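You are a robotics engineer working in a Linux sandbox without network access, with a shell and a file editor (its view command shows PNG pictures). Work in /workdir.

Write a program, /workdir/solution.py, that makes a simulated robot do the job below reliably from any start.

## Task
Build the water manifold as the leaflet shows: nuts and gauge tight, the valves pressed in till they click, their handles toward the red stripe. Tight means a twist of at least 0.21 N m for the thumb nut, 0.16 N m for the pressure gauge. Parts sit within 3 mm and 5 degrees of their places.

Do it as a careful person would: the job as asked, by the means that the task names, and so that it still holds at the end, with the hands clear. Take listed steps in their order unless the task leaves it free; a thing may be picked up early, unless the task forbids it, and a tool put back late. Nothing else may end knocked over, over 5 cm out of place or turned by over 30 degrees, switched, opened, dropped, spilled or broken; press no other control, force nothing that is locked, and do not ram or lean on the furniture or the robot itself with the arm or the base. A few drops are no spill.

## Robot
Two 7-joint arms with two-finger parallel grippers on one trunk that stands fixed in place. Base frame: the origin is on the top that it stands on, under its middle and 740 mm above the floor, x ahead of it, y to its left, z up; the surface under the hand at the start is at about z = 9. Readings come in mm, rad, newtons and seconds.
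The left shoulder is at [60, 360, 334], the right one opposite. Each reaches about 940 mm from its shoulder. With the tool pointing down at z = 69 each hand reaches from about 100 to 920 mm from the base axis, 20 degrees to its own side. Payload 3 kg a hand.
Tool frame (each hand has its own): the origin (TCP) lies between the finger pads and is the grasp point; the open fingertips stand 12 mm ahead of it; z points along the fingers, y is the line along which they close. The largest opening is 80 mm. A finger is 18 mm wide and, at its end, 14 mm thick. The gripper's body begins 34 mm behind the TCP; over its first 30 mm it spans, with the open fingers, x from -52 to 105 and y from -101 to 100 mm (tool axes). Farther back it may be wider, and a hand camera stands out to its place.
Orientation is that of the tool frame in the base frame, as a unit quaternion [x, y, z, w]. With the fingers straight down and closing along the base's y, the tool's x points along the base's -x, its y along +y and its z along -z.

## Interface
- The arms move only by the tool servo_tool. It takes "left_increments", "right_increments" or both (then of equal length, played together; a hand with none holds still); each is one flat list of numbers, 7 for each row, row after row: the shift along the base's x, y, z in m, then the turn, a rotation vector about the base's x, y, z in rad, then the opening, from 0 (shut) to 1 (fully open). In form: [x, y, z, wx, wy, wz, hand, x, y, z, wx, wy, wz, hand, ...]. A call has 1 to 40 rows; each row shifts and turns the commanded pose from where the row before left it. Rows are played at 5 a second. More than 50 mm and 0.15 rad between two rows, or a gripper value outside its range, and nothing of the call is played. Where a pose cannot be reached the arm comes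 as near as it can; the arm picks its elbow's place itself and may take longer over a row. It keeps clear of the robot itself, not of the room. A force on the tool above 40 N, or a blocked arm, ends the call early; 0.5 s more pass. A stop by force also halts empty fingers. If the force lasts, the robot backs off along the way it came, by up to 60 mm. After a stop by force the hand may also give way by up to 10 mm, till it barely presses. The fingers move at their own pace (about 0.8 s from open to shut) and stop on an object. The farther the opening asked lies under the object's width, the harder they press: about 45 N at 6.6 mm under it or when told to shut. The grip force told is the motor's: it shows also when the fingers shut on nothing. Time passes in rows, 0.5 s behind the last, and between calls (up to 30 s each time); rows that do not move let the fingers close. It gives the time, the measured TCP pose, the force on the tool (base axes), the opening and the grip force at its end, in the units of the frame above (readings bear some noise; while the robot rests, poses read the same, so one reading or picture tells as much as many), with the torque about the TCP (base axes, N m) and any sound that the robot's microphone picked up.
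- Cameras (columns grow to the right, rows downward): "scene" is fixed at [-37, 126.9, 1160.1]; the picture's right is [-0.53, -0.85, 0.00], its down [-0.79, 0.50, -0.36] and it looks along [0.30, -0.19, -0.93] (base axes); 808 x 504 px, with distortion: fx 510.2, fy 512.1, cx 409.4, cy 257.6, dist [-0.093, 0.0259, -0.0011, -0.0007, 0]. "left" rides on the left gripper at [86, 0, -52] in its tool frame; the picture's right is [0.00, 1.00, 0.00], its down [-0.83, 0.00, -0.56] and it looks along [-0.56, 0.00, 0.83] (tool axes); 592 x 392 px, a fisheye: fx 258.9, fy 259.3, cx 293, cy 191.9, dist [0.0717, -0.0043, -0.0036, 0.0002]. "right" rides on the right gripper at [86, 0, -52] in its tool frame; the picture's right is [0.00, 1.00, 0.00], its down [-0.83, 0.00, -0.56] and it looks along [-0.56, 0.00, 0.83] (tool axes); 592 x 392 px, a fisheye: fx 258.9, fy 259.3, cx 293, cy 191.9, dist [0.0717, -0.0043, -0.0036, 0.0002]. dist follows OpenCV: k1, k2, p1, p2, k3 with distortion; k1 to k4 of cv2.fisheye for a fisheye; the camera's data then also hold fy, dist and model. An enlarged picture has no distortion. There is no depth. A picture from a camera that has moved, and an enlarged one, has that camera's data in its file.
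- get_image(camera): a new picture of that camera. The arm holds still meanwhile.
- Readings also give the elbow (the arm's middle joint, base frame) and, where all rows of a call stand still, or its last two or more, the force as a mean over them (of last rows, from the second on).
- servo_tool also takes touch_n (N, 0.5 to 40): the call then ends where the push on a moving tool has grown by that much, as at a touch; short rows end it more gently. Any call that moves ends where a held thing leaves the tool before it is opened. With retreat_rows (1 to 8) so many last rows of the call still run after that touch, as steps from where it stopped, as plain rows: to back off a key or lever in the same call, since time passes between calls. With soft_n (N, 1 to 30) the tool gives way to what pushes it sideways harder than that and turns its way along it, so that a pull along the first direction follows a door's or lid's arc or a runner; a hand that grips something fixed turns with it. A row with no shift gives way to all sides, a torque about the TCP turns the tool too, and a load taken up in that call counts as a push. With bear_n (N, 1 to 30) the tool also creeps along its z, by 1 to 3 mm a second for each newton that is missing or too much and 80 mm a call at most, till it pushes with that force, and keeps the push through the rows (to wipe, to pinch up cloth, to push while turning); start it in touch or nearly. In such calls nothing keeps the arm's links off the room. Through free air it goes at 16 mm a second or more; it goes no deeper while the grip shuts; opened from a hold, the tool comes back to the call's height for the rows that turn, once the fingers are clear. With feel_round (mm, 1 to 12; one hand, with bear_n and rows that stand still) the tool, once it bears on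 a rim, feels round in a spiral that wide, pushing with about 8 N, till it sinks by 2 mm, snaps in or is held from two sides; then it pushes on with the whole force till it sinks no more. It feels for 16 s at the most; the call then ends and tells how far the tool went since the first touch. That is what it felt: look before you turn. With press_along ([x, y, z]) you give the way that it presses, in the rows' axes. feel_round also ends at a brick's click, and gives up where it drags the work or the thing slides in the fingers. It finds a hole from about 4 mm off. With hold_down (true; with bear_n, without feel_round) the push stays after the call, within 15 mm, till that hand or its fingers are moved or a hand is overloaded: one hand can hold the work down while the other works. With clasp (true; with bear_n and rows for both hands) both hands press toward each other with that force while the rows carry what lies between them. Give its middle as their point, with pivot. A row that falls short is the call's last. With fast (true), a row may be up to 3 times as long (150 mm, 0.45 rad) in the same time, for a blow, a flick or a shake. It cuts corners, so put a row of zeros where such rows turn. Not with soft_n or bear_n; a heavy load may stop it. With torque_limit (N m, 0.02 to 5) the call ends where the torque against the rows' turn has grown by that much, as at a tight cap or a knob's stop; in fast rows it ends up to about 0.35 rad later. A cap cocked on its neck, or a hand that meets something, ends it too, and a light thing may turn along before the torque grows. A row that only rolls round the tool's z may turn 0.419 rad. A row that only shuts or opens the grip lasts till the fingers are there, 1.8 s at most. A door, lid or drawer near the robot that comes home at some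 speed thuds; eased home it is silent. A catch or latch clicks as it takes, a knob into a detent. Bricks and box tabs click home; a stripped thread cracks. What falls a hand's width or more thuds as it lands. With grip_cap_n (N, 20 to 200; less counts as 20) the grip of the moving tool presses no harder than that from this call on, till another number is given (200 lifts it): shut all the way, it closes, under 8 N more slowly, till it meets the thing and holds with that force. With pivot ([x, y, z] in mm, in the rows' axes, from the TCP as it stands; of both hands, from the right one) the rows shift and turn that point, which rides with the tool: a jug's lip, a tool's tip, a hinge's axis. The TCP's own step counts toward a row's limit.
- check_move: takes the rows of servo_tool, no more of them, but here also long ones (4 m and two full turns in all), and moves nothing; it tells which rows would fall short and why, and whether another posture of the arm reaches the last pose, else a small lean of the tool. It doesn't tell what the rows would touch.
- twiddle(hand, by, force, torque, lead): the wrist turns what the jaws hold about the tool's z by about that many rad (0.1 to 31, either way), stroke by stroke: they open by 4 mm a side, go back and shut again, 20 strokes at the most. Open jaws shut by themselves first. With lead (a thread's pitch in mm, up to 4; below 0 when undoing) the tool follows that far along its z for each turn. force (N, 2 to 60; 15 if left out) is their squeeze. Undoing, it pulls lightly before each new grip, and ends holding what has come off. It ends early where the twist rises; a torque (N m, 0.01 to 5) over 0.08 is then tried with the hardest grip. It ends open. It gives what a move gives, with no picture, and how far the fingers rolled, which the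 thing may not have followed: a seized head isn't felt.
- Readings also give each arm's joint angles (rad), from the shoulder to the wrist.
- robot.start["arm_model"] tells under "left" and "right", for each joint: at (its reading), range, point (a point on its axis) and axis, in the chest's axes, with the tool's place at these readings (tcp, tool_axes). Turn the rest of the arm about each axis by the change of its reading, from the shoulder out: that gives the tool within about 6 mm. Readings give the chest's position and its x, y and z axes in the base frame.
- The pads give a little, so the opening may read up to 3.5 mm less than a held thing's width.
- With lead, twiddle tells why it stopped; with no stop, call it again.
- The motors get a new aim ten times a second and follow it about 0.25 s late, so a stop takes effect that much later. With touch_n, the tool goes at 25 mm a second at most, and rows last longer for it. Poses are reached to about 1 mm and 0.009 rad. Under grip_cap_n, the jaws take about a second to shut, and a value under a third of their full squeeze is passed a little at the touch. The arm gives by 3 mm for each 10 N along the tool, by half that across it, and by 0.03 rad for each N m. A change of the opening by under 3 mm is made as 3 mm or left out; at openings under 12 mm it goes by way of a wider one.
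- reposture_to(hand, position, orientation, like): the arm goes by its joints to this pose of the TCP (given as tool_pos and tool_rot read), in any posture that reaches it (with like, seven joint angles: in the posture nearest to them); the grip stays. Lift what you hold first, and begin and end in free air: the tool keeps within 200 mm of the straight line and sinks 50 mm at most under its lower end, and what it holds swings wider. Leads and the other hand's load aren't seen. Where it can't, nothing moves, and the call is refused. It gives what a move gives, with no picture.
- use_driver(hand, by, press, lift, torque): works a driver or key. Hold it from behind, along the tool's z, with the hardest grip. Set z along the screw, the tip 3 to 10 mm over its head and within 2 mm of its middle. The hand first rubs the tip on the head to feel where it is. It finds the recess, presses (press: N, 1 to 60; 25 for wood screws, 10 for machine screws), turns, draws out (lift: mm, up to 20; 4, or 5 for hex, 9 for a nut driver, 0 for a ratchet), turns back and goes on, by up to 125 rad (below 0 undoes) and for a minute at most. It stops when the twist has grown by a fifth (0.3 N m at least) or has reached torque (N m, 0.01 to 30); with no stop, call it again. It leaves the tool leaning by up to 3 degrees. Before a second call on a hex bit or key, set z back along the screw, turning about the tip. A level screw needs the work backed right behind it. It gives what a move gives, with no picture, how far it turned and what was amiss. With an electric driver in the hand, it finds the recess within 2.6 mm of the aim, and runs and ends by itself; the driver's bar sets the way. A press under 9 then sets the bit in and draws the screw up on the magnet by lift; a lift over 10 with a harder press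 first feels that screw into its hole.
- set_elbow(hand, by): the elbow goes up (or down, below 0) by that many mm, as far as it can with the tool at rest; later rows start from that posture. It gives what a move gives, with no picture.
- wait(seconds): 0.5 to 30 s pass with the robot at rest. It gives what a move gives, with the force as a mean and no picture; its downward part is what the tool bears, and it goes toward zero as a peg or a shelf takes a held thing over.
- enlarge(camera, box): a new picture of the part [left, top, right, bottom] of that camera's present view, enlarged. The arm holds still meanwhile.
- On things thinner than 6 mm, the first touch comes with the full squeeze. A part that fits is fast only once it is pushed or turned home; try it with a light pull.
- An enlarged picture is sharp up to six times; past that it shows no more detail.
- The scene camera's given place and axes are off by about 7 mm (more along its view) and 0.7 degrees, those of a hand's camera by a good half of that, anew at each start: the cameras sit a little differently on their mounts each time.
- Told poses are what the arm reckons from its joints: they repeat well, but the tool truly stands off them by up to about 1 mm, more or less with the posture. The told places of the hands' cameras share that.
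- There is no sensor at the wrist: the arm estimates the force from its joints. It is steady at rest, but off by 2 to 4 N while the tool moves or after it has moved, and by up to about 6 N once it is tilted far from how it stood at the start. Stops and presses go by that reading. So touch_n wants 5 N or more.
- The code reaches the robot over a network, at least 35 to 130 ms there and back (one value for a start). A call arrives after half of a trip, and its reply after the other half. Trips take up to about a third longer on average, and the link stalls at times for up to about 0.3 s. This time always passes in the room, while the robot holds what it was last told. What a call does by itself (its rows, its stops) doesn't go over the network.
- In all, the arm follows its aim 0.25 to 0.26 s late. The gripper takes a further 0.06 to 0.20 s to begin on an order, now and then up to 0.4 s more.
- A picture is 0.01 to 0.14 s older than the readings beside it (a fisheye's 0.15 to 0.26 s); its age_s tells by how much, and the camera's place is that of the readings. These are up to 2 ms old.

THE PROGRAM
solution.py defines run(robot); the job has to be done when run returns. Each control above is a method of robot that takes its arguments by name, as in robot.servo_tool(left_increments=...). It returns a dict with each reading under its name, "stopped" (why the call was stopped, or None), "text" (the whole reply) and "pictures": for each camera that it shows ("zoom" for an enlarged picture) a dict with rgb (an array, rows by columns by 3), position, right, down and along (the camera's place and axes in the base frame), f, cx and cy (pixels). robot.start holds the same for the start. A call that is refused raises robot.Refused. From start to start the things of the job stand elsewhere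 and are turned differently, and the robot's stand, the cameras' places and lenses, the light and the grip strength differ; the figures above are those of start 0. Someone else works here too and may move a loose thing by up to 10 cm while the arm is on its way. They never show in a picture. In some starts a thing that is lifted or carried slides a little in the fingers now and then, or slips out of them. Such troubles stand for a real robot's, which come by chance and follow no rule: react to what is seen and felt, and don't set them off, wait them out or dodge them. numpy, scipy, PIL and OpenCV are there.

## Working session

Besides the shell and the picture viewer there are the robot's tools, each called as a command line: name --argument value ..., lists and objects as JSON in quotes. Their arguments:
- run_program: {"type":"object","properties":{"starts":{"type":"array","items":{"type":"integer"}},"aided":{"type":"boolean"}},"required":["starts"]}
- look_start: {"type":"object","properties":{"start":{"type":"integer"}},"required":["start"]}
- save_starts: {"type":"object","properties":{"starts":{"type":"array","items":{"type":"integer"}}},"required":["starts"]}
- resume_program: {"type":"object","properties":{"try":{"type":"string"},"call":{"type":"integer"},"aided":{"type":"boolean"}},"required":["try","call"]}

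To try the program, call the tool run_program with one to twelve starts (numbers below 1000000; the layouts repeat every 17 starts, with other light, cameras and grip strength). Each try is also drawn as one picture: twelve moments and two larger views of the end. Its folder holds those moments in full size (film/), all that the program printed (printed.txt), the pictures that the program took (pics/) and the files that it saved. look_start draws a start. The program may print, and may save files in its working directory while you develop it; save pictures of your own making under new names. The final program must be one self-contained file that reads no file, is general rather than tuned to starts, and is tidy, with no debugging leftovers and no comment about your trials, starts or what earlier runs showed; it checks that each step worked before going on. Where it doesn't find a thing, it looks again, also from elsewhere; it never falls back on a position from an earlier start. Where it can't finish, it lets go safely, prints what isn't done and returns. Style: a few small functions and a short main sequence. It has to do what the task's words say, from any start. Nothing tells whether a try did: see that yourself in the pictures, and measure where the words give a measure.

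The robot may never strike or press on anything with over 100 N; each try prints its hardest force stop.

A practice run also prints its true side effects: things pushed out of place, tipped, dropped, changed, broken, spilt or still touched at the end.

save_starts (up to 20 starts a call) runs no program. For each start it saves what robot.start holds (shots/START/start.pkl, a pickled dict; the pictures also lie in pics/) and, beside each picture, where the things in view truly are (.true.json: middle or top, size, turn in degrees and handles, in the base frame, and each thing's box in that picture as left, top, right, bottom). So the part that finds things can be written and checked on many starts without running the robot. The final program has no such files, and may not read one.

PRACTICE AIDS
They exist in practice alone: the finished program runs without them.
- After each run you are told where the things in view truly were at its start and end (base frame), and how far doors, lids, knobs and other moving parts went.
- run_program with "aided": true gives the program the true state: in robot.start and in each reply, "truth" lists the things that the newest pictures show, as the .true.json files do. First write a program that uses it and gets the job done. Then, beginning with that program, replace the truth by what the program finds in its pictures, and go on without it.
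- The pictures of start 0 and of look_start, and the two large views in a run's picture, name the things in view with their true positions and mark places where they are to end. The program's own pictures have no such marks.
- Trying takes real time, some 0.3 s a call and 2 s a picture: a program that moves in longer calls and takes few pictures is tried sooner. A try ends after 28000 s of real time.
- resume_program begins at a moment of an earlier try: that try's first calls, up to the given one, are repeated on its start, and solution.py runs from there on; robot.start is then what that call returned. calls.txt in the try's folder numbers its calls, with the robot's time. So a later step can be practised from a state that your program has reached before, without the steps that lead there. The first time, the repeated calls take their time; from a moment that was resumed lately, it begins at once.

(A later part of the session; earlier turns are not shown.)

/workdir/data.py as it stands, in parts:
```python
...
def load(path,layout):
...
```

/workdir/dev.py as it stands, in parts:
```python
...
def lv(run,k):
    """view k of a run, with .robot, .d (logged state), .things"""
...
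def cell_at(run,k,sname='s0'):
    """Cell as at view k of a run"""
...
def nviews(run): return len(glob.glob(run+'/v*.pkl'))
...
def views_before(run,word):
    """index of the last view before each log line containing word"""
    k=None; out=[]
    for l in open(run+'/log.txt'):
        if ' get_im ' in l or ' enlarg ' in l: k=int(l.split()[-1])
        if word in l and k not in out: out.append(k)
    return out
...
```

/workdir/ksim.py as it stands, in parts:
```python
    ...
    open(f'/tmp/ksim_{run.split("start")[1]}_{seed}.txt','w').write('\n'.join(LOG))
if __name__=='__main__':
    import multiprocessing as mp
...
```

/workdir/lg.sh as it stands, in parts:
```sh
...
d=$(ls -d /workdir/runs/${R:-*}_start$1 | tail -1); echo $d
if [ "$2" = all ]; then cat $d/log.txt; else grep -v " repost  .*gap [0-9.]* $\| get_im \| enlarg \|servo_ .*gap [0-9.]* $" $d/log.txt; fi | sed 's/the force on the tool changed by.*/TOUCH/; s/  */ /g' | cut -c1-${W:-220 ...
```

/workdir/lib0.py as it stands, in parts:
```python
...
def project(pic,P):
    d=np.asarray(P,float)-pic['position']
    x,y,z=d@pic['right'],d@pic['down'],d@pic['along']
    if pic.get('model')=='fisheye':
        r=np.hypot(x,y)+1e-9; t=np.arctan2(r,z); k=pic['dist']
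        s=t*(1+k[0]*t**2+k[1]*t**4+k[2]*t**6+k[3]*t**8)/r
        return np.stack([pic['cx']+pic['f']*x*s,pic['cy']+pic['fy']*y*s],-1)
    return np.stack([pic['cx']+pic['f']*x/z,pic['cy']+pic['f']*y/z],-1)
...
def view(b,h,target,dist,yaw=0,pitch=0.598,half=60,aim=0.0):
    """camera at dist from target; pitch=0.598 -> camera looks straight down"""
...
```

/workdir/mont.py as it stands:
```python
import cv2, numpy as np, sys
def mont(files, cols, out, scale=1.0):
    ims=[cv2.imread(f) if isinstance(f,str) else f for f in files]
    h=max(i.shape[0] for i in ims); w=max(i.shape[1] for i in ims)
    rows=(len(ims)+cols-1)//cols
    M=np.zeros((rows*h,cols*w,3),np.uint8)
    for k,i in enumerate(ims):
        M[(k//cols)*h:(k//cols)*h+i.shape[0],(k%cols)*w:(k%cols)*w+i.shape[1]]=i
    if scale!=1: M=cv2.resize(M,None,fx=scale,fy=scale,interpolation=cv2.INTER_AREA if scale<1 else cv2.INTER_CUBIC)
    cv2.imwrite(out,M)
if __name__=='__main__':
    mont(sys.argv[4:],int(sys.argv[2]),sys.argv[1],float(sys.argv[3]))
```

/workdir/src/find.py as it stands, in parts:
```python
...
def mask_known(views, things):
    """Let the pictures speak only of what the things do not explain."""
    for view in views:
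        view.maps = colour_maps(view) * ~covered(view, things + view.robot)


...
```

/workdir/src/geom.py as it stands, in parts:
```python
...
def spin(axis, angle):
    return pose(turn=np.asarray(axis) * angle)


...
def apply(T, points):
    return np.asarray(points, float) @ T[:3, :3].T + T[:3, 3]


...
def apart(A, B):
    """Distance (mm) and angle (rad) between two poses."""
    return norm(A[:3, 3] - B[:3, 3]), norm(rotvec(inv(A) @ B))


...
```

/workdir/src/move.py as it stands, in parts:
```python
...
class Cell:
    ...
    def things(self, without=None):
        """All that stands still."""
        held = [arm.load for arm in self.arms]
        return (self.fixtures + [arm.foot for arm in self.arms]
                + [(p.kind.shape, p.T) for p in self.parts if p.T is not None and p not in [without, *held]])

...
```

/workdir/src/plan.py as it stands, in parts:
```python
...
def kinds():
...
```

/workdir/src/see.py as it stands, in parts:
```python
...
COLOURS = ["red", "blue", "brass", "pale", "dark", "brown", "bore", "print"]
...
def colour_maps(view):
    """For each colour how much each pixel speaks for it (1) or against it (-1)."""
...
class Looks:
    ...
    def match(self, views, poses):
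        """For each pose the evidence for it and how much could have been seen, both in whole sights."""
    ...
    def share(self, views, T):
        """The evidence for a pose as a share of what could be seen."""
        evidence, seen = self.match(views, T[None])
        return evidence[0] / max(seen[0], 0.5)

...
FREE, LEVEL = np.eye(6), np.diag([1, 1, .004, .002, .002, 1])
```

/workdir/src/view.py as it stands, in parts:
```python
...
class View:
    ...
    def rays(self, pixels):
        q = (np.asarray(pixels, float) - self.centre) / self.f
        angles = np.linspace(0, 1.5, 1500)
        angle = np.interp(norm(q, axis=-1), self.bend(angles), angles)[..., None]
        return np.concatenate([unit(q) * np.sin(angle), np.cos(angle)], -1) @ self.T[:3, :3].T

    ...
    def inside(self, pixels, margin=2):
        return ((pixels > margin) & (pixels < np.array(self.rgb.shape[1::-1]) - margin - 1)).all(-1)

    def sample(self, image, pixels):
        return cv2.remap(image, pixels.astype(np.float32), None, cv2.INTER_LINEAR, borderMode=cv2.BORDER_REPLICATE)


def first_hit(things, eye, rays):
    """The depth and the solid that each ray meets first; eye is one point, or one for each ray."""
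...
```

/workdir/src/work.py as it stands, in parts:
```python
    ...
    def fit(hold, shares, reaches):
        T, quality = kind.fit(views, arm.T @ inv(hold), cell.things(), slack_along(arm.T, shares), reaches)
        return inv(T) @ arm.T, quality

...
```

run_program --starts '[35,36,37,39,41,42,43,44,45,46,47,50]' --aided true

```text
start 35: the program ran to its end; ended at 1769 s after 752 calls; force stops 1, the hardest at 46 N; side effects: none; picture: runs/026_start35/film.png
truly, at the start (base frame, mm): hot water manifold middle [360.0, 647.0, 23.0], turned 0.0 degrees; cold water manifold middle [318.0, 548.0, 23.0], turned 14.0 degrees; clamp strap middle [190.0, 751.0, 9.0], turned 112.0 degrees; clamp strap middle [545.0, 765.0, 9.0], turned 158.0 degrees; hot outlet valve middle [516.0, 363.0, 12.0], turned 178.0 degrees; hot outlet valve middle [621.0, -57.0, 12.0], turned 73.0 degrees; hot outlet valve middle [426.0, -238.0, 12.0], turned 82.0 degrees; cold outlet valve middle [103.0, -45.0, 12.0], turned -164.0 degrees; cold outlet valve middle [354.0, 100.0, 34.0], turned -97.0 degrees; cold outlet valve middle [501.0, 198.0, 12.0], turned 133.0 degrees; thumb nut middle [374.0, 2.0, 30.0], turned -113.0 degrees; thumb nut middle [421.0, -68.0, 30.0], turned -121.0 degrees; pressure gauge middle [555.0, -107.0, 21.0], turned 1.0 degrees; manifold leaflet middle [703.0, 399.0, 133.0], turned -90.0 degrees
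truly, at the end (base frame, mm): hot water manifold middle [295.0, 323.0, 49.0], turned -90.0 degrees; cold water manifold middle [386.0, 323.0, 49.0], turned -90.0 degrees; clamp strap middle [341.0, 445.0, 55.0], turned 90.0 degrees; clamp strap middle [341.0, 175.0, 55.0], turned 90.0 degrees; hot outlet valve middle [290.0, 291.0, 91.0], turned -90.0 degrees; hot outlet valve middle [289.0, 403.0, 91.0], turned -90.0 degrees; hot outlet valve middle [289.0, 346.0, 91.0], turned -90.0 degrees; cold outlet valve middle [380.0, 290.0, 90.0], turned -90.0 degrees; cold outlet valve middle [380.0, 346.0, 90.0], turned -90.0 degrees; cold outlet valve middle [380.0, 402.0, 91.0], turned -90.0 degrees; thumb nut middle [340.0, 175.0, 73.0], turned -162.0 degrees; thumb nut middle [340.0, 445.0, 73.0], turned 139.0 degrees; pressure gauge middle [386.0, 227.0, 85.0], turned 106.0 degrees; manifold leaflet middle [703.0, 399.0, 133.0], turned -90.0 degrees
Trouble: the left arm stopped on its way: stopped (left hand): the force on the tool passed its limit at 46 N (the readings are from after the stop); the commanded pose is now the measured one
The manifold is built.

start 36: the program ran to its end; ended at 1903 s after 810 calls; force stops 0; side effects: none; picture: runs/026_start36/film.png
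truly, at the start (base frame, mm): hot water manifold middle [295.0, 292.0, 23.0], turned -179.0 degrees; cold water manifold middle [308.0, 216.0, 23.0], turned -1.0 degrees; clamp strap middle [332.0, 498.0, 9.0], turned 84.0 degrees; clamp strap middle [585.0, 356.0, 9.0], turned -110.0 degrees; hot outlet valve middle [501.0, -257.0, 12.0], turned -30.0 degrees; hot outlet valve middle [459.0, -166.0, 18.0], turned -101.0 degrees; hot outlet valve middle [506.0, -401.0, 12.0], turned -104.0 degrees; cold outlet valve middle [518.0, -563.0, 12.0], turned -132.0 degrees; cold outlet valve middle [405.0, -543.0, 12.0], turned -57.0 degrees; cold outlet valve middle [521.0, -328.0, 12.0], turned -26.0 degrees; thumb nut middle [397.0, -331.0, 30.0], turned -98.0 degrees; thumb nut middle [403.0, -397.0, 30.0], turned -78.0 degrees; pressure gauge middle [224.0, -322.0, 21.0], turned -35.0 degrees; manifold leaflet middle [658.0, -52.0, 133.0], turned -88.0 degrees
truly, at the end (base frame, mm): hot water manifold middle [245.0, -28.0, 49.0], turned -90.0 degrees; cold water manifold middle [335.0, -28.0, 49.0], turned -90.0 degrees; clamp strap middle [290.0, 94.0, 55.0], turned 90.0 degrees; clamp strap middle [290.0, -176.0, 55.0], turned 90.0 degrees; hot outlet valve middle [239.0, 52.0, 91.0], turned -90.0 degrees; hot outlet valve middle [239.0, -61.0, 91.0], turned -90.0 degrees; hot outlet valve middle [239.0, -5.0, 91.0], turned -90.0 degrees; cold outlet valve middle [330.0, -5.0, 91.0], turned -90.0 degrees; cold outlet valve middle [329.0, 51.0, 91.0], turned -90.0 degrees; cold outlet valve middle [330.0, -61.0, 91.0], turned -90.0 degrees; thumb nut middle [290.0, -175.0, 73.0], turned -147.0 degrees; thumb nut middle [290.0, 95.0, 73.0], turned 119.0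 degrees; pressure gauge middle [335.0, -124.0, 85.0], turned 8.0 degrees
Trouble: the red bar has slid in the fingers
Trouble: the red bar has slid in the fingers
The manifold is built.

start 37: the program ran to its end; ended at 1617 s after 688 calls; force stops 0; side effects: none; picture: runs/026_start37/film.png
truly, at the start (base frame, mm): hot water manifold middle [417.0, 397.0, 23.0], turned -165.0 degrees; cold water manifold middle [323.0, 279.0, 23.0], turned 177.0 degrees; clamp strap middle [255.0, 550.0, 9.0], turned 170.0 degrees; clamp strap middle [477.0, 553.0, 9.0], turned 118.0 degrees; hot outlet valve middle [491.0, -141.0, 12.0], turned 100.0 degrees; hot outlet valve middle [505.0, -382.0, 12.0], turned -90.0 degrees; hot outlet valve middle [578.0, -222.0, 12.0], turned 135.0 degrees; cold outlet valve middle [219.0, -421.0, 12.0], turned 30.0 degrees; cold outlet valve middle [133.0, -140.0, 12.0], turned -13.0 degrees; cold outlet valve middle [357.0, -145.0, 34.0], turned -127.0 degrees; thumb nut middle [412.0, -245.0, 30.0], turned -91.0 degrees; thumb nut middle [425.0, -297.0, 30.0], turned -80.0 degrees; pressure gauge middle [474.0, 3.0, 21.0], turned -158.0 degrees; manifold leaflet middle [656.0, 58.0, 133.0], turned -90.0 degrees
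truly, at the end (base frame, mm): hot water manifold middle [245.0, 72.0, 49.0], turned -90.0 degrees; cold water manifold middle [335.0, 73.0, 49.0], turned -90.0 degrees; clamp strap middle [291.0, 195.0, 55.0], turned 90.0 degrees; clamp strap middle [290.0, -75.0, 55.0], turned -90.0 degrees; hot outlet valve middle [240.0, 152.0, 91.0], turned -89.0 degrees; hot outlet valve middle [240.0, 96.0, 91.0], turned -89.0 degrees; hot outlet valve middle [240.0, 39.0, 91.0], turned -90.0 degrees; cold outlet valve middle [329.0, 152.0, 90.0], turned -90.0 degrees; cold outlet valve middle [329.0, 96.0, 91.0], turned -90.0 degrees; cold outlet valve middle [329.0, 40.0, 90.0], turned -90.0 degrees; thumb nut middle [290.0, -75.0, 73.0], turned -123.0 degrees; thumb nut middle [290.0, 195.0, 73.0], turned -56.0 degrees; pressure gauge middle [335.0, -23.0, 85.0], turned -177.0 degrees; manifold leaflet middle [656.0, 58.0, 133.0], turned -90.0 degrees
The manifold is built.

start 39: the program ran to its end; ended at 1806 s after 786 calls; force stops 0; side effects: none; picture: runs/026_start39/film.png
truly, at the start (base frame, mm): hot water manifold middle [539.0, 334.0, 23.0], turned -13.0 degrees; cold water manifold middle [287.0, 56.0, 23.0], turned 0.0 degrees; clamp strap middle [300.0, 197.0, 9.0], turned -50.0 degrees; clamp strap middle [518.0, -35.0, 9.0], turned -128.0 degrees; hot outlet valve middle [519.0, -680.0, 12.0], turned -9.0 degrees; hot outlet valve middle [487.0, -312.0, 12.0], turned 41.0 degrees; hot outlet valve middle [551.0, -393.0, 12.0], turned -105.0 degrees; cold outlet valve middle [305.0, -717.0, 12.0], turned 156.0 degrees; cold outlet valve middle [202.0, -428.0, 12.0], turned 42.0 degrees; cold outlet valve middle [208.0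, -247.0, 12.0], turned -107.0 degrees; thumb nut middle [462.0, -456.0, 30.0], turned -74.0 degrees; thumb nut middle [468.0, -550.0, 30.0], turned -63.0 degrees; pressure gauge middle [521.0, -166.0, 21.0], turned 131.0 degrees; manifold leaflet middle [698.0, -263.0, 133.0], turned -92.0 degrees
truly, at the end (base frame, mm): hot water manifold middle [295.0, -177.0, 49.0], turned -90.0 degrees; cold water manifold middle [385.0, -178.0, 49.0], turned -90.0 degrees; clamp strap middle [341.0, -56.0, 55.0], turned 90.0 degrees; clamp strap middle [339.0, -325.0, 55.0], turned 89.0 degrees; hot outlet valve middle [290.0, -154.0, 91.0], turned -91.0 degrees; hot outlet valve middle [289.0, -210.0, 91.0], turned -91.0 degrees; hot outlet valve middle [290.0, -98.0, 91.0], turned -90.0 degrees; cold outlet valve middle [380.0, -99.0, 91.0], turned -91.0 degrees; cold outlet valve middle [379.0, -210.0, 91.0], turned -92.0 degrees; cold outlet valve middle [379.0, -155.0, 91.0], turned -91.0 degrees; thumb nut middle [340.0, -325.0, 73.0], turned 129.0 degrees; thumb nut middle [340.0, -55.0, 73.0], turned -38.0 degrees; pressure gauge middle [385.0, -274.0, 85.0], turned 98.0 degrees; manifold leaflet middle [698.0, -263.0, 133.0], turned -92.0 degrees
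Trouble: the blue bar has been moved
Trouble: the nut does not sit in its place
Trouble: the blue valve lay in a tight spot
Trouble: the blue valve does not sit in its place
Trouble: the red valve does not sit in its place
Trouble: the red valve does not sit in its place
The manifold is built.

start 41: the program ran to its end; ended at 1732 s after 767 calls; force stops 0; side effects: none; picture: runs/026_start41/film.png
truly, at the start (base frame, mm): hot water manifold middle [382.0, 345.0, 23.0], turned 0.0 degrees; cold water manifold middle [409.0, 262.0, 23.0], turned -4.0 degrees; clamp strap middle [126.0, 499.0, 9.0], turned 89.0 degrees; clamp strap middle [421.0, 490.0, 9.0], turned 153.0 degrees; hot outlet valve middle [675.0, -268.0, 12.0], turned 52.0 degrees; hot outlet valve middle [512.0, -57.0, 12.0], turned -122.0 degrees; hot outlet valve middle [108.0, -65.0, 12.0], turned -52.0 degrees; cold outlet valve middle [223.0, -291.0, 12.0], turned -170.0 degrees; cold outlet valve middle [347.0, -527.0, 12.0], turned 83.0 degrees; cold outlet valve middle [535.0, -182.0, 12.0], turned -18.0 degrees; thumb nut middle [408.0, -380.0, 30.0], turned -120.0 degrees; thumb nut middle [473.0, -334.0, 30.0], turned -84.0 degrees; pressure gauge middle [225.0, -52.0, 21.0], turned -162.0 degrees; manifold leaflet middle [713.0, 10.0, 133.0], turned -91.0 degrees
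truly, at the end (base frame, mm): hot water manifold middle [295.0, 23.0, 49.0], turned -90.0 degrees; cold water manifold middle [385.0, 23.0, 49.0], turned -90.0 degrees; clamp strap middle [341.0, -125.0, 55.0], turned 90.0 degrees; clamp strap middle [340.0, 144.0, 55.0], turned 91.0 degrees; hot outlet valve middle [289.0, 102.0, 91.0], turned -90.0 degrees; hot outlet valve middle [289.0, 46.0, 91.0], turned -90.0 degrees; hot outlet valve middle [289.0, -10.0, 91.0], turned -89.0 degrees; cold outlet valve middle [380.0, -10.0, 91.0], turned -90.0 degrees; cold outlet valve middle [379.0, 46.0, 90.0], turned -90.0 degrees; cold outlet valve middle [379.0, 102.0, 90.0], turned -89.0 degrees; thumb nut middle [340.0, -125.0, 73.0], turned -148.0 degrees; thumb nut middle [340.0, 145.0, 73.0], turned -53.0 degrees; pressure gauge middle [385.0, -73.0, 85.0], turned -128.0 degrees
Trouble: the strap was not where the fingers went
Trouble: the strap has slid in the fingers
The manifold is built.

start 42: the program ran to its end; ended at 2101 s after 874 calls; force stops 1, the hardest at 40 N; side effects: none; picture: runs/026_start42/film.png
truly, at the start (base frame, mm): hot water manifold middle [553.0, 267.0, 23.0], turned -8.0 degrees; cold water manifold middle [383.0, 165.0, 23.0], turned 3.0 degrees; clamp strap middle [211.0, 329.0, 9.0], turned -56.0 degrees; clamp strap middle [466.0, 397.0, 9.0], turned 100.0 degrees; hot outlet valve middle [503.0, -253.0, 12.0], turned -13.0 degrees; hot outlet valve middle [162.0, -431.0, 12.0], turned -96.0 degrees; hot outlet valve middle [234.0, -316.0, 12.0], turned 52.0 degrees; cold outlet valve middle [235.0, -608.0, 12.0], turned 156.0 degrees; cold outlet valve middle [618.0, -502.0, 12.0],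 turned 67.0 degrees; cold outlet valve middle [119.0, -174.0, 12.0], turned -87.0 degrees; thumb nut middle [404.0, -422.0, 30.0], turned -100.0 degrees; thumb nut middle [469.0, -403.0, 30.0], turned -109.0 degrees; pressure gauge middle [157.0, -132.0, 21.0], turned -34.0 degrees; manifold leaflet middle [661.0, -108.0, 133.0], turned -79.0 degrees
truly, at the end (base frame, mm): hot water manifold middle [295.0, -77.0, 49.0], turned -90.0 degrees; cold water manifold middle [385.0, -76.0, 49.0], turned -90.0 degrees; clamp strap middle [340.0, 45.0, 55.0], turned -90.0 degrees; clamp strap middle [340.0, -226.0, 55.0], turned -90.0 degrees; hot outlet valve middle [289.0, -54.0, 91.0], turned -90.0 degrees; hot outlet valve middle [162.0, -431.0, 12.0], turned -96.0 degrees; hot outlet valve middle [289.0, 2.0, 91.0], turned -90.0 degrees; cold outlet valve middle [379.0, 3.0, 90.0], turned -91.0 degrees; cold outlet valve middle [379.0, -53.0, 90.0], turned -90.0 degrees; cold outlet valve middle [379.0, -109.0, 90.0], turned -90.0 degrees; thumb nut middle [340.0, -225.0, 73.0], turned 11.0 degrees; thumb nut middle [340.0, 45.0, 73.0], turned -78.0 degrees; pressure gauge middle [385.0, -172.0, 85.0], turned -146.0 degrees
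Trouble: the strap was not where the fingers went
Trouble: the red valve was not where the fingers went
Trouble: the red valve was not where the fingers went
Trouble: the red valve was not where the fingers went
Trouble: no way was found
Trouble: the red valve was not where the fingers went
Trouble: the red valve was not where the fingers went
Trouble: the red valve was not where the fingers went
Trouble: no way was found
Not done: red valve

start 43: the program ran to its end; ended at 2404 s after 920 calls; force stops 0; side effects: none; picture: runs/026_start43/film.png
truly, at the start (base frame, mm): hot water manifold middle [245.0, 680.0, 23.0], turned -6.0 degrees; cold water manifold middle [366.0, 575.0, 23.0], turned -3.0 degrees; clamp strap middle [513.0, 759.0, 9.0], turned -23.0 degrees; clamp strap middle [488.0, 343.0, 9.0], turned -168.0 degrees; hot outlet valve middle [583.0, -71.0, 12.0], turned -4.0 degrees; hot outlet valve middle [517.0, 173.0, 12.0], turned 166.0 degrees; hot outlet valve middle [163.0, -107.0, 12.0], turned 98.0 degrees; cold outlet valve middle [114.0, 39.0, 12.0], turned -84.0 degrees; cold outlet valve middle [527.0, -198.0, 12.0], turned -63.0 degrees; cold outlet valve middle [185.0, -9.0, 12.0], turned 71.0 degrees; thumb nut middle [469.0, 9.0, 30.0], turned -91.0 degrees; thumb nut middle [382.0, -93.0, 30.0], turned -110.0 degrees; pressure gauge middle [229.0, 92.0, 21.0], turned 45.0 degrees; manifold leaflet middle [689.0, 304.0, 133.0], turned -88.0 degrees
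truly, at the end (base frame, mm): hot water manifold middle [296.0, 323.0, 49.0], turned -90.0 degrees; cold water manifold middle [386.0, 322.0, 49.0], turned -90.0 degrees; clamp strap middle [340.0, 174.0, 55.0], turned -90.0 degrees; clamp strap middle [341.0, 444.0, 55.0], turned 90.0 degrees; hot outlet valve middle [290.0, 402.0, 91.0], turned -90.0 degrees; hot outlet valve middle [289.0, 346.0, 91.0], turned -90.0 degrees; hot outlet valve middle [290.0, 290.0, 91.0], turned -90.0 degrees; cold outlet valve middle [380.0, 289.0, 91.0], turned -90.0 degrees; cold outlet valve middle [380.0, 401.0, 90.0], turned -91.0 degrees; cold outlet valve middle [380.0, 345.0, 91.0], turned -90.0 degrees; thumb nut middle [340.0, 445.0, 73.0], turned 150.0 degrees; thumb nut middle [340.0, 175.0, 73.0], turned -138.0 degrees; pressure gauge middle [386.0, 226.0, 85.0], turned 13.0 degrees; manifold leaflet middle [689.0, 304.0, 133.0], turned -88.0 degrees
Trouble: the strap has slid in the fingers
Trouble: the strap has slid in the fingers
Trouble: the gauge has not caught its thread
Trouble: the gauge has not caught its thread
Trouble: the right arm has no free way
Trouble: no way was found
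Trouble: no way was found
Trouble: no way was found
Trouble: no way was found
Trouble: the red valve does not sit in its place
The manifold is built.

start 44: the program ran to its end; ended at 1764 s after 751 calls; force stops 0; side effects: none; picture: runs/026_start44/film.png
truly, at the start (base frame, mm): hot water manifold middle [439.0, 570.0, 23.0], turned 2.0 degrees; cold water manifold middle [377.0, 449.0, 23.0], turned -14.0 degrees; clamp strap middle [478.0, 692.0, 9.0], turned 112.0 degrees; clamp strap middle [132.0, 692.0, 9.0], turned 84.0 degrees; hot outlet valve middle [208.0, -274.0, 12.0], turned -72.0 degrees; cold outlet valve middle [512.0, 37.0, 12.0], turned 49.0 degrees; cold outlet valve middle [651.0, -123.0, 12.0], turned -66.0 degrees; cold outlet valve middle [251.0, -91.0, 12.0], turned 61.0 degrees; thumb nut middle [462.0, -149.0, 30.0], turned -89.0 degrees; thumb nut middle [413.0, -196.0, 30.0], turned -84.0 degrees; pressure gauge middle [525.0, -263.0, 21.0], turned 18.0 degrees; manifold leaflet middle [682.0, 236.0, 133.0], turned -94.0 degrees
truly, at the end (base frame, mm): hot water manifold middle [295.0, 223.0, 49.0], turned -90.0 degrees; cold water manifold middle [385.0, 223.0, 49.0], turned -90.0 degrees; clamp strap middle [340.0, 75.0, 55.0], turned -90.0 degrees; clamp strap middle [341.0, 344.0, 55.0], turned -90.0 degrees; hot outlet valve middle [289.0, 302.0, 91.0], turned -90.0 degrees; hot outlet valve middle [289.0, 190.0, 91.0], turned -90.0 degrees; hot outlet valve middle [289.0, 246.0, 91.0], turned -90.0 degrees; cold outlet valve middle [380.0, 302.0, 91.0], turned -90.0 degrees; cold outlet valve middle [380.0, 190.0, 91.0], turned -90.0 degrees; cold outlet valve middle [380.0,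 246.0, 91.0], turned -90.0 degrees; thumb nut middle [340.0, 345.0, 73.0], turned -96.0 degrees; thumb nut middle [340.0, 75.0, 73.0], turned -74.0 degrees; pressure gauge middle [385.0, 127.0, 85.0], turned 70.0 degrees
Trouble: the strap has slid in the fingers
Trouble: the gauge has slipped out
The manifold is built.

start 45: the program ran to its end; ended at 1597 s after 685 calls; force stops 0; side effects: none; picture: runs/026_start45/film.png
truly, at the start (base frame, mm): hot water manifold middle [203.0, 579.0, 23.0], turned 12.0 degrees; cold water manifold middle [530.0, 563.0, 23.0], turned -90.0 degrees; clamp strap middle [175.0, 693.0, 9.0], turned -100.0 degrees; clamp strap middle [388.0, 867.0, 9.0], turned 2.0 degrees; hot outlet valve middle [286.0, -196.0, 12.0], turned 13.0 degrees; hot outlet valve middle [413.0, 91.0, 28.0], turned -90.0 degrees; hot outlet valve middle [169.0, 70.0, 12.0], turned 73.0 degrees; cold outlet valve middle [402.0, -210.0, 12.0], turned -24.0 degrees; cold outlet valve middle [489.0, -165.0, 12.0], turned 155.0 degrees; cold outlet valve middle [277.0, 97.0, 12.0], turned 7.0 degrees; thumb nut middle [466.0, 11.0, 30.0], turned -72.0 degrees; thumb nut middle [486.0, -64.0, 30.0], turned -72.0 degrees; pressure gauge middle [572.0, -105.0, 21.0], turned -157.0 degrees; manifold leaflet middle [672.0, 323.0, 133.0], turned -91.0 degrees
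truly, at the end (base frame, mm): hot water manifold middle [295.0, 323.0, 49.0], turned -90.0 degrees; cold water manifold middle [386.0, 322.0, 49.0], turned -90.0 degrees; clamp strap middle [340.0, 444.0, 55.0], turned -90.0 degrees; clamp strap middle [340.0, 174.0, 55.0], turned -90.0 degrees; hot outlet valve middle [290.0, 346.0, 91.0], turned -90.0 degrees; hot outlet valve middle [290.0, 291.0, 91.0], turned -90.0 degrees; hot outlet valve middle [289.0, 402.0, 91.0], turned -90.0 degrees; cold outlet valve middle [380.0, 290.0, 91.0], turned -90.0 degrees; cold outlet valve middle [380.0, 401.0, 90.0], turned -90.0 degrees; cold outlet valve middle [380.0, 346.0, 91.0], turned -90.0 degrees; thumb nut middle [340.0, 445.0, 73.0], turned 157.0 degrees; thumb nut middle [340.0, 175.0, 73.0], turned -66.0 degrees; pressure gauge middle [386.0, 226.0, 85.0], turned 117.0 degrees; manifold leaflet middle [672.0, 323.0, 133.0], turned -91.0 degrees
The manifold is built.

start 46: the program ran to its end; ended at 1940 s after 780 calls; force stops 0; side effects: none; picture: runs/026_start46/film.png
truly, at the start (base frame, mm): hot water manifold middle [491.0, 660.0, 23.0], turned 6.0 degrees; cold water manifold middle [269.0, 542.0, 23.0], turned 16.0 degrees; clamp strap middle [284.0, 852.0, 9.0], turned 111.0 degrees; clamp strap middle [497.0, 772.0, 9.0], turned -68.0 degrees; hot outlet valve middle [554.0, 186.0, 12.0], turned 171.0 degrees; hot outlet valve middle [598.0, -114.0, 12.0], turned 156.0 degrees; hot outlet valve middle [573.0, -12.0, 12.0], turned -143.0 degrees; cold outlet valve middle [345.0, 95.0, 34.0], turned 43.0 degrees; cold outlet valve middle [204.0, -184.0, 12.0], turned 165.0 degrees; thumb nut middle [473.0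, 10.0, 30.0], turned -56.0 degrees; thumb nut middle [463.0, -95.0, 30.0], turned -99.0 degrees; pressure gauge middle [260.0, 37.0, 21.0], turned 57.0 degrees; manifold leaflet middle [694.0, 287.0, 133.0], turned -89.0 degrees
truly, at the end (base frame, mm): hot water manifold middle [295.0, 323.0, 49.0], turned -90.0 degrees; cold water manifold middle [386.0, 323.0, 49.0], turned -90.0 degrees; clamp strap middle [341.0, 445.0, 55.0], turned 90.0 degrees; clamp strap middle [340.0, 175.0, 55.0], turned -90.0 degrees; hot outlet valve middle [289.0, 403.0, 91.0], turned -90.0 degrees; hot outlet valve middle [289.0, 346.0, 91.0], turned -90.0 degrees; hot outlet valve middle [290.0, 291.0, 91.0], turned -90.0 degrees; cold outlet valve middle [380.0, 346.0, 91.0], turned -89.0 degrees; cold outlet valve middle [392.0, 290.0, 91.0], turned 90.0 degrees; cold outlet valve middle [380.0, 402.0, 91.0], turned -90.0 degrees; thumb nut middle [340.0, 175.0, 73.0], turned -60.0 degrees; thumb nut middle [340.0, 445.0, 73.0], turned 153.0 degrees; pressure gauge middle [386.0, 227.0, 85.0], turned -44.0 degrees; manifold leaflet middle [694.0, 287.0, 133.0], turned -89.0 degrees
Trouble: the gauge has not caught its thread
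Trouble: the blue valve has been moved
Trouble: no way was found
The manifold is built.

start 47: the program ran to its end; ended at 1803 s after 757 calls; force stops 0; side effects: none; picture: runs/026_start47/film.png
truly, at the start (base frame, mm): hot water manifold middle [312.0, 451.0, 23.0], turned 2.0 degrees; cold water manifold middle [423.0, 373.0, 23.0], turned -3.0 degrees; clamp strap middle [309.0, 565.0, 9.0], turned 175.0 degrees; clamp strap middle [555.0, 570.0, 9.0], turned 159.0 degrees; hot outlet valve middle [486.0, -16.0, 12.0], turned -90.0 degrees; hot outlet valve middle [153.0, 176.0, 12.0], turned -128.0 degrees; hot outlet valve middle [122.0, -14.0, 12.0], turned -11.0 degrees; cold outlet valve middle [103.0, -136.0, 12.0], turned -48.0 degrees; cold outlet valve middle [174.0, -241.0, 12.0], turned -95.0 degrees; cold outlet valve middle [251.0, -102.0, 32.0], turned -5.0 degrees; thumb nut middle [424.0, -244.0, 30.0], turned -100.0 degrees; thumb nut middle [328.0, -243.0, 30.0], turned -70.0 degrees; pressure gauge middle [416.0, 104.0, 21.0], turned -152.0 degrees; manifold leaflet middle [635.0, 57.0, 133.0], turned -90.0 degrees
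truly, at the end (base frame, mm): hot water manifold middle [245.0, 123.0, 49.0], turned -90.0 degrees; cold water manifold middle [336.0, 123.0, 49.0], turned -90.0 degrees; clamp strap middle [290.0, 244.0, 55.0], turned 90.0 degrees; clamp strap middle [290.0, -25.0, 55.0], turned -90.0 degrees; hot outlet valve middle [239.0, 202.0, 91.0], turned -90.0 degrees; hot outlet valve middle [239.0, 90.0, 91.0], turned -91.0 degrees; hot outlet valve middle [239.0, 146.0, 91.0], turned -90.0 degrees; cold outlet valve middle [330.0, 146.0, 91.0], turned -91.0 degrees; cold outlet valve middle [330.0, 202.0, 90.0], turned -90.0 degrees; cold outlet valve middle [330.0, 90.0, 91.0], turned -90.0 degrees; thumb nut middle [290.0, 245.0, 73.0], turned -106.0 degrees; thumb nut middle [290.0, -25.0, 73.0], turned -124.0 degrees; pressure gauge middle [335.0, 27.0, 85.0], turned 160.0 degrees; manifold leaflet middle [635.0, 57.0, 133.0], turned -90.0 degrees
Trouble: the blue valve does not sit in its place
Trouble: the red valve lay in a tight spot
The manifold is built.

start 50: the program ran to its end; ended at 1819 s after 799 calls; force stops 0; side effects: none; picture: runs/026_start50/film.png
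truly, at the start (base frame, mm): hot water manifold middle [446.0, 551.0, 23.0], turned 5.0 degrees; cold water manifold middle [323.0, 462.0, 23.0], turned -177.0 degrees; clamp strap middle [351.0, 761.0, 9.0], turned -3.0 degrees; clamp strap middle [633.0, 669.0, 9.0], turned -134.0 degrees; hot outlet valve middle [148.0, -167.0, 12.0], turned 18.0 degrees; hot outlet valve middle [163.0, 72.0, 12.0], turned -54.0 degrees; hot outlet valve middle [159.0, -41.0, 12.0], turned -87.0 degrees; cold outlet valve middle [253.0, -279.0, 12.0], turned -133.0 degrees; cold outlet valve middle [485.0, 32.0, 12.0], turned 23.0 degrees; cold outlet valve middle [359.0, -319.0, 12.0], turned 167.0 degrees; thumb nut middle [407.0, -70.0, 30.0], turned -78.0 degrees; thumb nut middle [398.0, -169.0, 30.0], turned -96.0 degrees; pressure gauge middle [528.0, 165.0, 21.0], turned 67.0 degrees; manifold leaflet middle [662.0, 190.0, 133.0], turned -96.0 degrees
truly, at the end (base frame, mm): hot water manifold middle [295.0, 222.0, 49.0], turned -90.0 degrees; cold water manifold middle [386.0, 222.0, 49.0], turned -90.0 degrees; clamp strap middle [340.0, 344.0, 55.0], turned -90.0 degrees; clamp strap middle [341.0, 75.0, 55.0], turned 90.0 degrees; hot outlet valve middle [289.0, 190.0, 91.0], turned -91.0 degrees; hot outlet valve middle [289.0, 301.0, 91.0], turned -90.0 degrees; hot outlet valve middle [289.0, 245.0, 91.0], turned -91.0 degrees; cold outlet valve middle [380.0, 189.0, 91.0], turned -90.0 degrees; cold outlet valve middle [380.0, 245.0, 90.0], turned -90.0 degrees; cold outlet valve middle [380.0, 301.0, 90.0], turned -90.0 degrees; thumb nut middle [340.0, 75.0, 73.0], turned -79.0 degrees; thumb nut middle [340.0, 345.0, 73.0], turned -104.0 degrees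; pressure gauge middle [386.0, 126.0, 85.0], turned 126.0 degrees; manifold leaflet middle [662.0, 190.0, 133.0], turned -96.0 degrees
Trouble: the nut has slid in the fingers
The manifold is built.
```

```bash
cd /workdir && cp -r src bak/src_f; a=$(grep -n "SAVED s9" runs/026_start46/log.txt | cut -d: -f1); b=$(grep -n "SAVED s10" runs/026_start46/log.txt | cut -d: -f1); grep "# search blue valve" runs/026_start46/log.txt | head -3 | cut -c1-130; sed -n "${a},${b}p" runs/026_start46/log.txt | grep "#" | sed 's/  */ /g' | cut -c1-150
```

```text
  # search blue valve [ 203.7  -184.33   12.13] [-0.  1. -0.] score 1.32 ERR [-0.3 -0.3  0.1] tilt 90/91
  # search blue valve [101.19  78.36  12.19] [0. 1. 0.] score 1.21 ERR [-0.8 -0.6  0.2] tilt 90/91
  # search blue valve [345.    94.96  33.58] [-0.  0.  1.] score 1.15 ERR [-0.  -0.  -0.4] tilt 0/0
 # search blue valve [337.66 103.04 33.58] [0. 0. 1.] score 1.09 ERR [-7.3 8. -0.4] tilt 0/0
 # pick blue valve right 35 [ 0. 0. 44.] [ 0. 0. -1.] [-0. 0. -1.]
 # last look [-1.05 0.47 0.82] [ 0. -0. -0.81] q 0.76 ERR [-8.3 8.6 0.4] tilt 0/0
 # hold blue valve [ 0.18 0.2 -0.08] [0.01 0.03 0.01] q 0.65 ERR [-7.8 9.1 1.1] tilt 0/0
 # hold blue valve [0.32 0.03 0.26] [ 0.01 -0.02 0. ] q 0.53 ERR [-11.9 0.3 0.8] tilt 1/1
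 # slid? [ 2.17 0.04 -0.32] [-0. 0.38 -0.04] q 0.62 score 0.46 ERR [-10.3 0.3 1.3] tilt 1/1
 # aim [ 1.09 0.18 -0.02] q 0.67
 # hold blue valve [ 0.18 -0.14 -0.01] [-0. 0.03 -0.01] q 0.57 ERR [-11.6 0.4 0.9] tilt 1/1
 # slid? [ 1.87 -0.18 -0.34] [-0.02 0.97 -0.05] q 0.65 score 0.49 ERR [-10.5 0.4 1.1] tilt 0/1
 # aim [ 0.71 0.29 -0.07] q 0.72
 # left [-0.77 -0.25 11.45]
 # left after feeling [-0.77 0.45 4.15]
 # left [-1.37 -0.15 0.25]
 # sits blue valve [ 0.74 -0.02 0.9 ] [ 0.04 -0.29 0.79] q 0.65 ERR [-10.7 0.5 1.3] tilt 1/1
```

```bash
cd /workdir && grep -B9 -A4 "passed its limit" runs/026_start35/log.txt | sed 's/  */ /g' | cut -c1-200 | head -16; echo; a=$(grep -n "SAVED s12" runs/026_start42/log.txt | cut -d: -f1); sed -n "${a},\$p" runs/026_start42/log.txt | grep -v " get_im \| enlarg " | sed 's/the force on the tool changed by.*/TOUCH/; s/  */ /g' | cut -c1-190 | awk '/# search/{f=1} f' | grep -v "repost" | head -24;  grep "passed its limit" runs/026_start42/log.txt | cut -c1-200
```

```text
116 221s/434 L servo_ {'touch_n': 15} d=[ 0. 0. 15.] [363.5 646.9 35.1] F [-1.7 0.5 -2.5] gap 30.0 
117 225s/438 L servo_ {'touch_n': 20} d=[ 0. -0.08 85.63] [363.3 647.2 120.7] F [-1.5 1.2 -0.8] gap 30.0 
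119 226s/440 L get_im [363.3 647.4 120.7] F [-1.5 1.3 -0.7] gap 30.0 28
 # hold red bar [-0.02 0.19 -0.34] [0. 0.24 0.05] q 0.72 ERR [-0.7 0.2 -0.3] tilt 0/0
120 258s/596 L repost [494.4 560.1 178.7] F [ 0. 0.2 -2.9] gap 30.0 
121 261s/600 L repost [515.3 371.3 356. ] F [-0.4 1.4 -3.3] gap 30.0 
122 264s/604 L repost [544. 188.3 350.4] F [-1.3 1.4 -3.7] gap 30.0 
123 266s/606 L repost [565. 149.7 439.2] F [-1.8 0.6 -3. ] gap 30.0 
124 270s/611 L repost [231.3 203.7 136. ] F [ 4.4 -3.6 -2.1] gap 30.2 
125 271s/613 L repost [278.2 275.2 133.6] F [-1.8 1.6 -1.3] gap 26.0 stopped (left hand): the force on the tool passed its limit at 46 N (the readings are from after the stop); the commanded pose is n
 # TROUBLE the left arm stopped on its way: stopped (left hand): the force on the tool passed its limit at 46 N (the readings are from after the stop); the commanded pose is now the measured one
126 273s/615 L servo_ d=[0. 0. 0.] [279.3 274.9 133.9] F [-0.6 1. -1.3] gap 25.9 
127 274s/617 L servo_ d=[0. 0. 0.] [279.3 274.9 133.7] F [-0.6 1. 0.4] gap 80.0 
128 277s/620 L repost [583.3 254.8 378.4] F [-1. 1. -3.4] gap 80.0 
129 280s/621 L repost [332.2 434.6 456. ] F [ 0.6 1.4 -0.2] gap 80.0 

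 # search red valve [ 162.5 -431.16 12.23] [ 0. 1. -0.] score 1.29 ERR [ 0.5 -0.2 0.2] tilt 90/91
709 1738s/2331 R servo_ d=[0. 0. 0.] [ 291.5 -275.8 622.7] F [-1.7 -0.7 -0.1] gap 78.5 
 # pick red valve right 79 [ 5.66 5.66 33.4 ] [-0.71 -0.71 0. ] [-0.7 0.07 -0.71]
 # last look [-0.93 0.29 0.2 ] [ 0. -0. -0.7] q 0.76 ERR [-0.8 0.1 0.4] tilt 90/91
717 1754s/2343 R servo_ {'touch_n': 8} d=[-29.8 2.27 -27.77] [ 175.3 -432.6 32.1] F [-1.6 0.4 0.7] gap 78.5 
718 1755s/2344 R servo_ {'touch_n': 8} d=[-14.25 1.83 -14.01] [ 170.1 -432.1 27.3] F [-1.8 1.6 -0.3] gap 78.5 
719 1757s/2346 R servo_ {'touch_n': 15} d=[34.8 -2.5 32.7] [ 205.8 -433.3 60.3] F [-1.9 1.1 -0.5] gap 78.5 
 # TROUBLE the red valve was not where the fingers went
 # search red valve [ 161.96 -430.91 12.21] [ 0. 1. -0.] score 1.29 ERR [-0. 0.1 0.2] tilt 90/91
732 1793s/2398 R servo_ d=[0. 0. 0.] [ 292.3 -275.7 621.9] F [-1.3 0.4 1. ] gap 78.5 
 # pick red valve right 79 [ 5.66 5.66 33.4 ] [-0.71 -0.71 0. ] [-0.7 0.08 -0.71]
 # last look [-0.65 -0.12 0.1 ] [ 0. -0. 0.09] q 0.74 ERR [-0.6 -0. 0.3] tilt 90/91
739 1807s/2408 R servo_ {'touch_n': 8} d=[-28.91 3.13 -28.27] [ 175.2 -433.3 32.9] F [-1.5 0.8 1. ] gap 78.5 
740 1808s/2409 R servo_ {'touch_n': 8} d=[-13.95 2.4 -14.93] [ 169.9 -431.5 27.1] F [-0.6 1. -0.3] gap 78.5 
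741 1810s/2411 R servo_ {'touch_n': 15} d=[34.3 -4.1 33.3] [ 203.8 -435.8 59.7] F [-2. 1.5 -0.3] gap 78.5 
 # TROUBLE the red valve was not where the fingers went
 # search red valve [ 161.94 -430.76 12.33] [-0. 1. -0.] score 1.00 ERR [-0.1 0.2 0.3] tilt 90/91
755 1850s/2455 R servo_ d=[0. 0. 0.] [ 242.3 -595.7 225. ] F [-1.7 1.5 0.7] gap 78.5 
 # pick red valve right 79 [11.66 5.66 33.4 ] [-0.71 -0.71 0. ] [-0.7 0.08 -0.71]
 # last look [-1.13 -0.3 0.17] [ 0. -0. 0.38] q 0.76 ERR [-1. -0.1 0.5] tilt 90/91
759 1859s/2461 R servo_ {'touch_n': 8} d=[-29.04 3.57 -27.71] [ 181.4 -432.7 32.5] F [-1.4 1.6 0.5] gap 78.5 
760 1861s/2462 R servo_ {'touch_n': 8} d=[-14.5 1.13 -14.34] [ 170.2 -431.7 21.3] F [-1.5 1.5 0.9] gap 78.5 
761 1864s/2464 R servo_ {'touch_n': 15} d=[39.8 -5. 38.7] [ 209.6 -436.6 59.8] F [-2.4 2.2 -0.1] gap 78.5 
 # TROUBLE the red valve was not where the fingers went
398 1094s/1495 R twiddl {'by': 20.597093194793118, 'lead': 1.35, 'torque': 0.27}  [ 384.3 -172.5   98.8] F [ 0.2 -0.8  0.4] gap 49.5 stopped: the force on the tool passed its limit at 40 N (the readin
```

```bash
cd /workdir && export OMP_NUM_THREADS=1 OPENBLAS_NUM_THREADS=1 && cat > a_.py <<'EOF'
from dev import *
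run='runs/026_start46'
k=views_before(run,'[337.66 103.04')[0]; print(k)
K=kinds()['blue valve']; ims=[]
V=[lv(run,j) for j in range(k-1,k+7)]
Tf=[T for n,T,p in V[2].d['parts'] if n=='blue valve' and T is not None and abs(T[1,3]-100)<20 and T[0,3]>300][0]
for j,v in enumerate(V):
    T=Tf if not v.d['load'] else v.tool@inv(v.d['hold'])
    if j>=6: T=[T for n,T,p in lv(run,k+7).d['parts'] if n=='blue valve' and T is not None and abs(T[1,3]-290)<10][0]
    P=v.project(apply(T,K.corners)); c=(P.min(0)+P.max(0))/2; h=max(np.ptp(P,axis=0).max()*.75,30)
    M=np.array([[120/h,0,120-c[0]*120/h],[0,120/h,120-c[1]*120/h]]); ims.append(cv2.warpAffine(v.rgb[...,::-1],M,(240,240),flags=cv2.INTER_CUBIC))
cv2.imwrite('a.png',np.vstack([np.hstack(ims[:4]),np.hstack(ims[4:])]))
cell=cell_at(run,k); part=[p for p in cell.parts if p.kind is K and p.T is not None and norm(p.middle-(345,95,34))<20][0]
mask_known(V[:2],cell.things(part))
for a in range(4):
    T=Tf@spin(Z,a*np.pi/2); T2,q=K.fit(V[:2],T,cell.things(part),LEVEL,(5,3,2)); print(a,K.match(V[:2],T2[None]),K.share(V[:2],T2),q)
EOF
python3 a_.py
```

```text
106
0 (array([0.98]), array([2.35])) 0.4165649600433932 0.6404408403692713
1 (array([0.83]), array([2.79])) 0.2981560879340321 0.5800506895664647
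2 (array([0.92]), array([2.36])) 0.3880238853120377 0.6940428876166324
3 (array([1.01]), array([2.69])) 0.3773362084100683 0.5719300756792441
```

View /workdir/a.png

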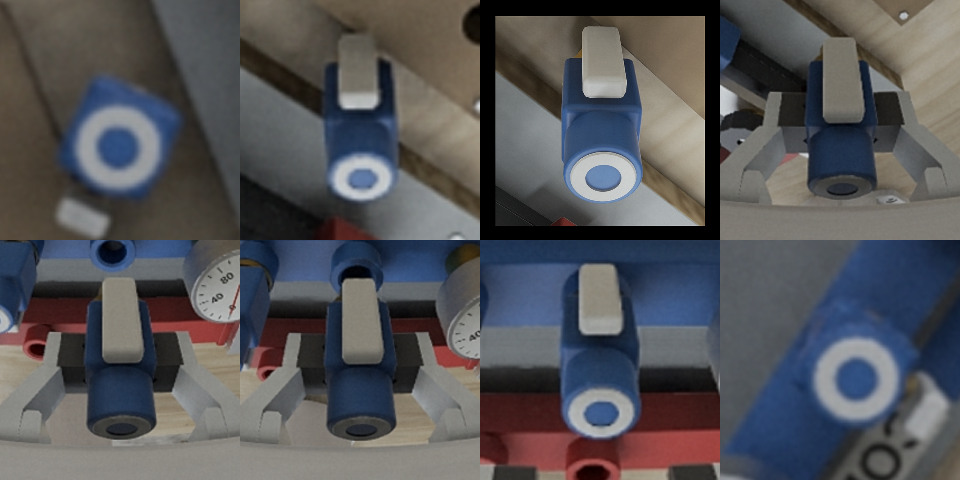

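```bash
cd /workdir && export OMP_NUM_THREADS=1 OPENBLAS_NUM_THREADS=1 && cat > hv.py <<'EOF'
"""handle-side test on held valves and placed valves"""
from dev import *
NAMES={'red valve':'hot outlet valve','blue valve':'cold outlet valve'}
def shows(view,kind,T,others):
    """pixels where the body colour is expected/not expected"""
    P=view.project(apply(T,kind.corners)); return P
def side(views,kind,T,others):
    tot=np.zeros(4)
    for v in views:
        P=v.project(np.vstack([apply(T@spin(Z,a*np.pi/2),kind.corners) for a in range(4)])); px=np.stack(np.meshgrid(*np.linspace(P.min(0),P.max(0),50).T),-1).reshape(-1,2); px=px[v.inside(px)]
        if not len(px): continue
        val=v.sample(colour_maps(v)[...,COLOURS.index(kind.colour)],px[None])[0]; rays=v.rays(px)
        M=[first_hit([(kind.shape,T@spin(Z,a*np.pi/2)),*others,*v.robot],v.T[:3,3],rays)[1] for a in range(4)]
        own=np.array([[s in kind.shape and s.colour==kind.colour for s in m] for m in M])
        tot+=(own*val).sum(1)/max(own.sum(1).max(),1)
    return tot
if __name__=='__main__':
  for d in sorted(glob.glob('/workdir/runs/026_*')):
    out=[]; last=None
    for k in range(nviews(d)):
        D=pickle.load(open(f'{d}/v{k:03d}.pkl','rb'))
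        if D['load'] and 'valve' in D['load']:
            T=D['tool']@inv(D['hold'])
            if last is None or apart(last,D['hold'])[0]>5:
                v=lv(d,k); s=side([v],kinds()[D['load']],T,[]); out.append('%.2f'%(s[0]-s[2]))
            last=D['hold']
        elif not D['load'] and last is not None and k>0 and False: last=None
    print(d[-7:],' '.join(out),flush=True)
EOF
python3 hv.py
```

```text
start35 0.00 0.19 0.21 0.00 0.27 0.00 0.26 0.00 0.27 0.00 0.00
start36 0.00 0.26 0.00 0.26 0.00 0.26 0.00 0.00 0.29 0.00 0.28 0.24 0.36
start37 0.00 -0.17 0.37 0.00 0.00 0.28 0.00 0.20 0.00 0.00 0.00 0.28
start39 0.00 0.24 0.00 0.29 0.01 0.09 0.00 0.25 0.00 0.25 0.00 0.00
start41 0.00 0.28 0.00 0.28 0.00 0.28 0.00 0.28 0.00 0.28 0.00 0.00 0.28
start42 0.00 0.29 0.00 0.28 0.00 0.24 0.00 0.00 0.29 0.00 0.25
start43 0.00 0.19 0.00 0.26 0.40 0.00 0.26 0.00 0.26 0.00 0.00 0.00 0.26
start44 0.00 0.26 0.00 0.26 0.00 0.26 0.00 0.25 0.00 0.26 0.00 0.26
start45 0.00 0.00 0.00 0.19 0.00 0.28 0.00 0.26 0.00 0.00 0.00 0.27
start46 0.00 0.19 0.00 0.18 0.00 0.00 0.25 0.00 0.24 0.00 0.00
start47 0.00 0.26 0.00 0.06 0.25 0.21 0.00 0.26 0.00 0.26 0.00 0.01
start50 0.00 0.29 0.00 0.07 0.29 0.00 0.29 0.00 0.01 0.29 0.24 0.00 0.00 0.26 0.00 0.00
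```

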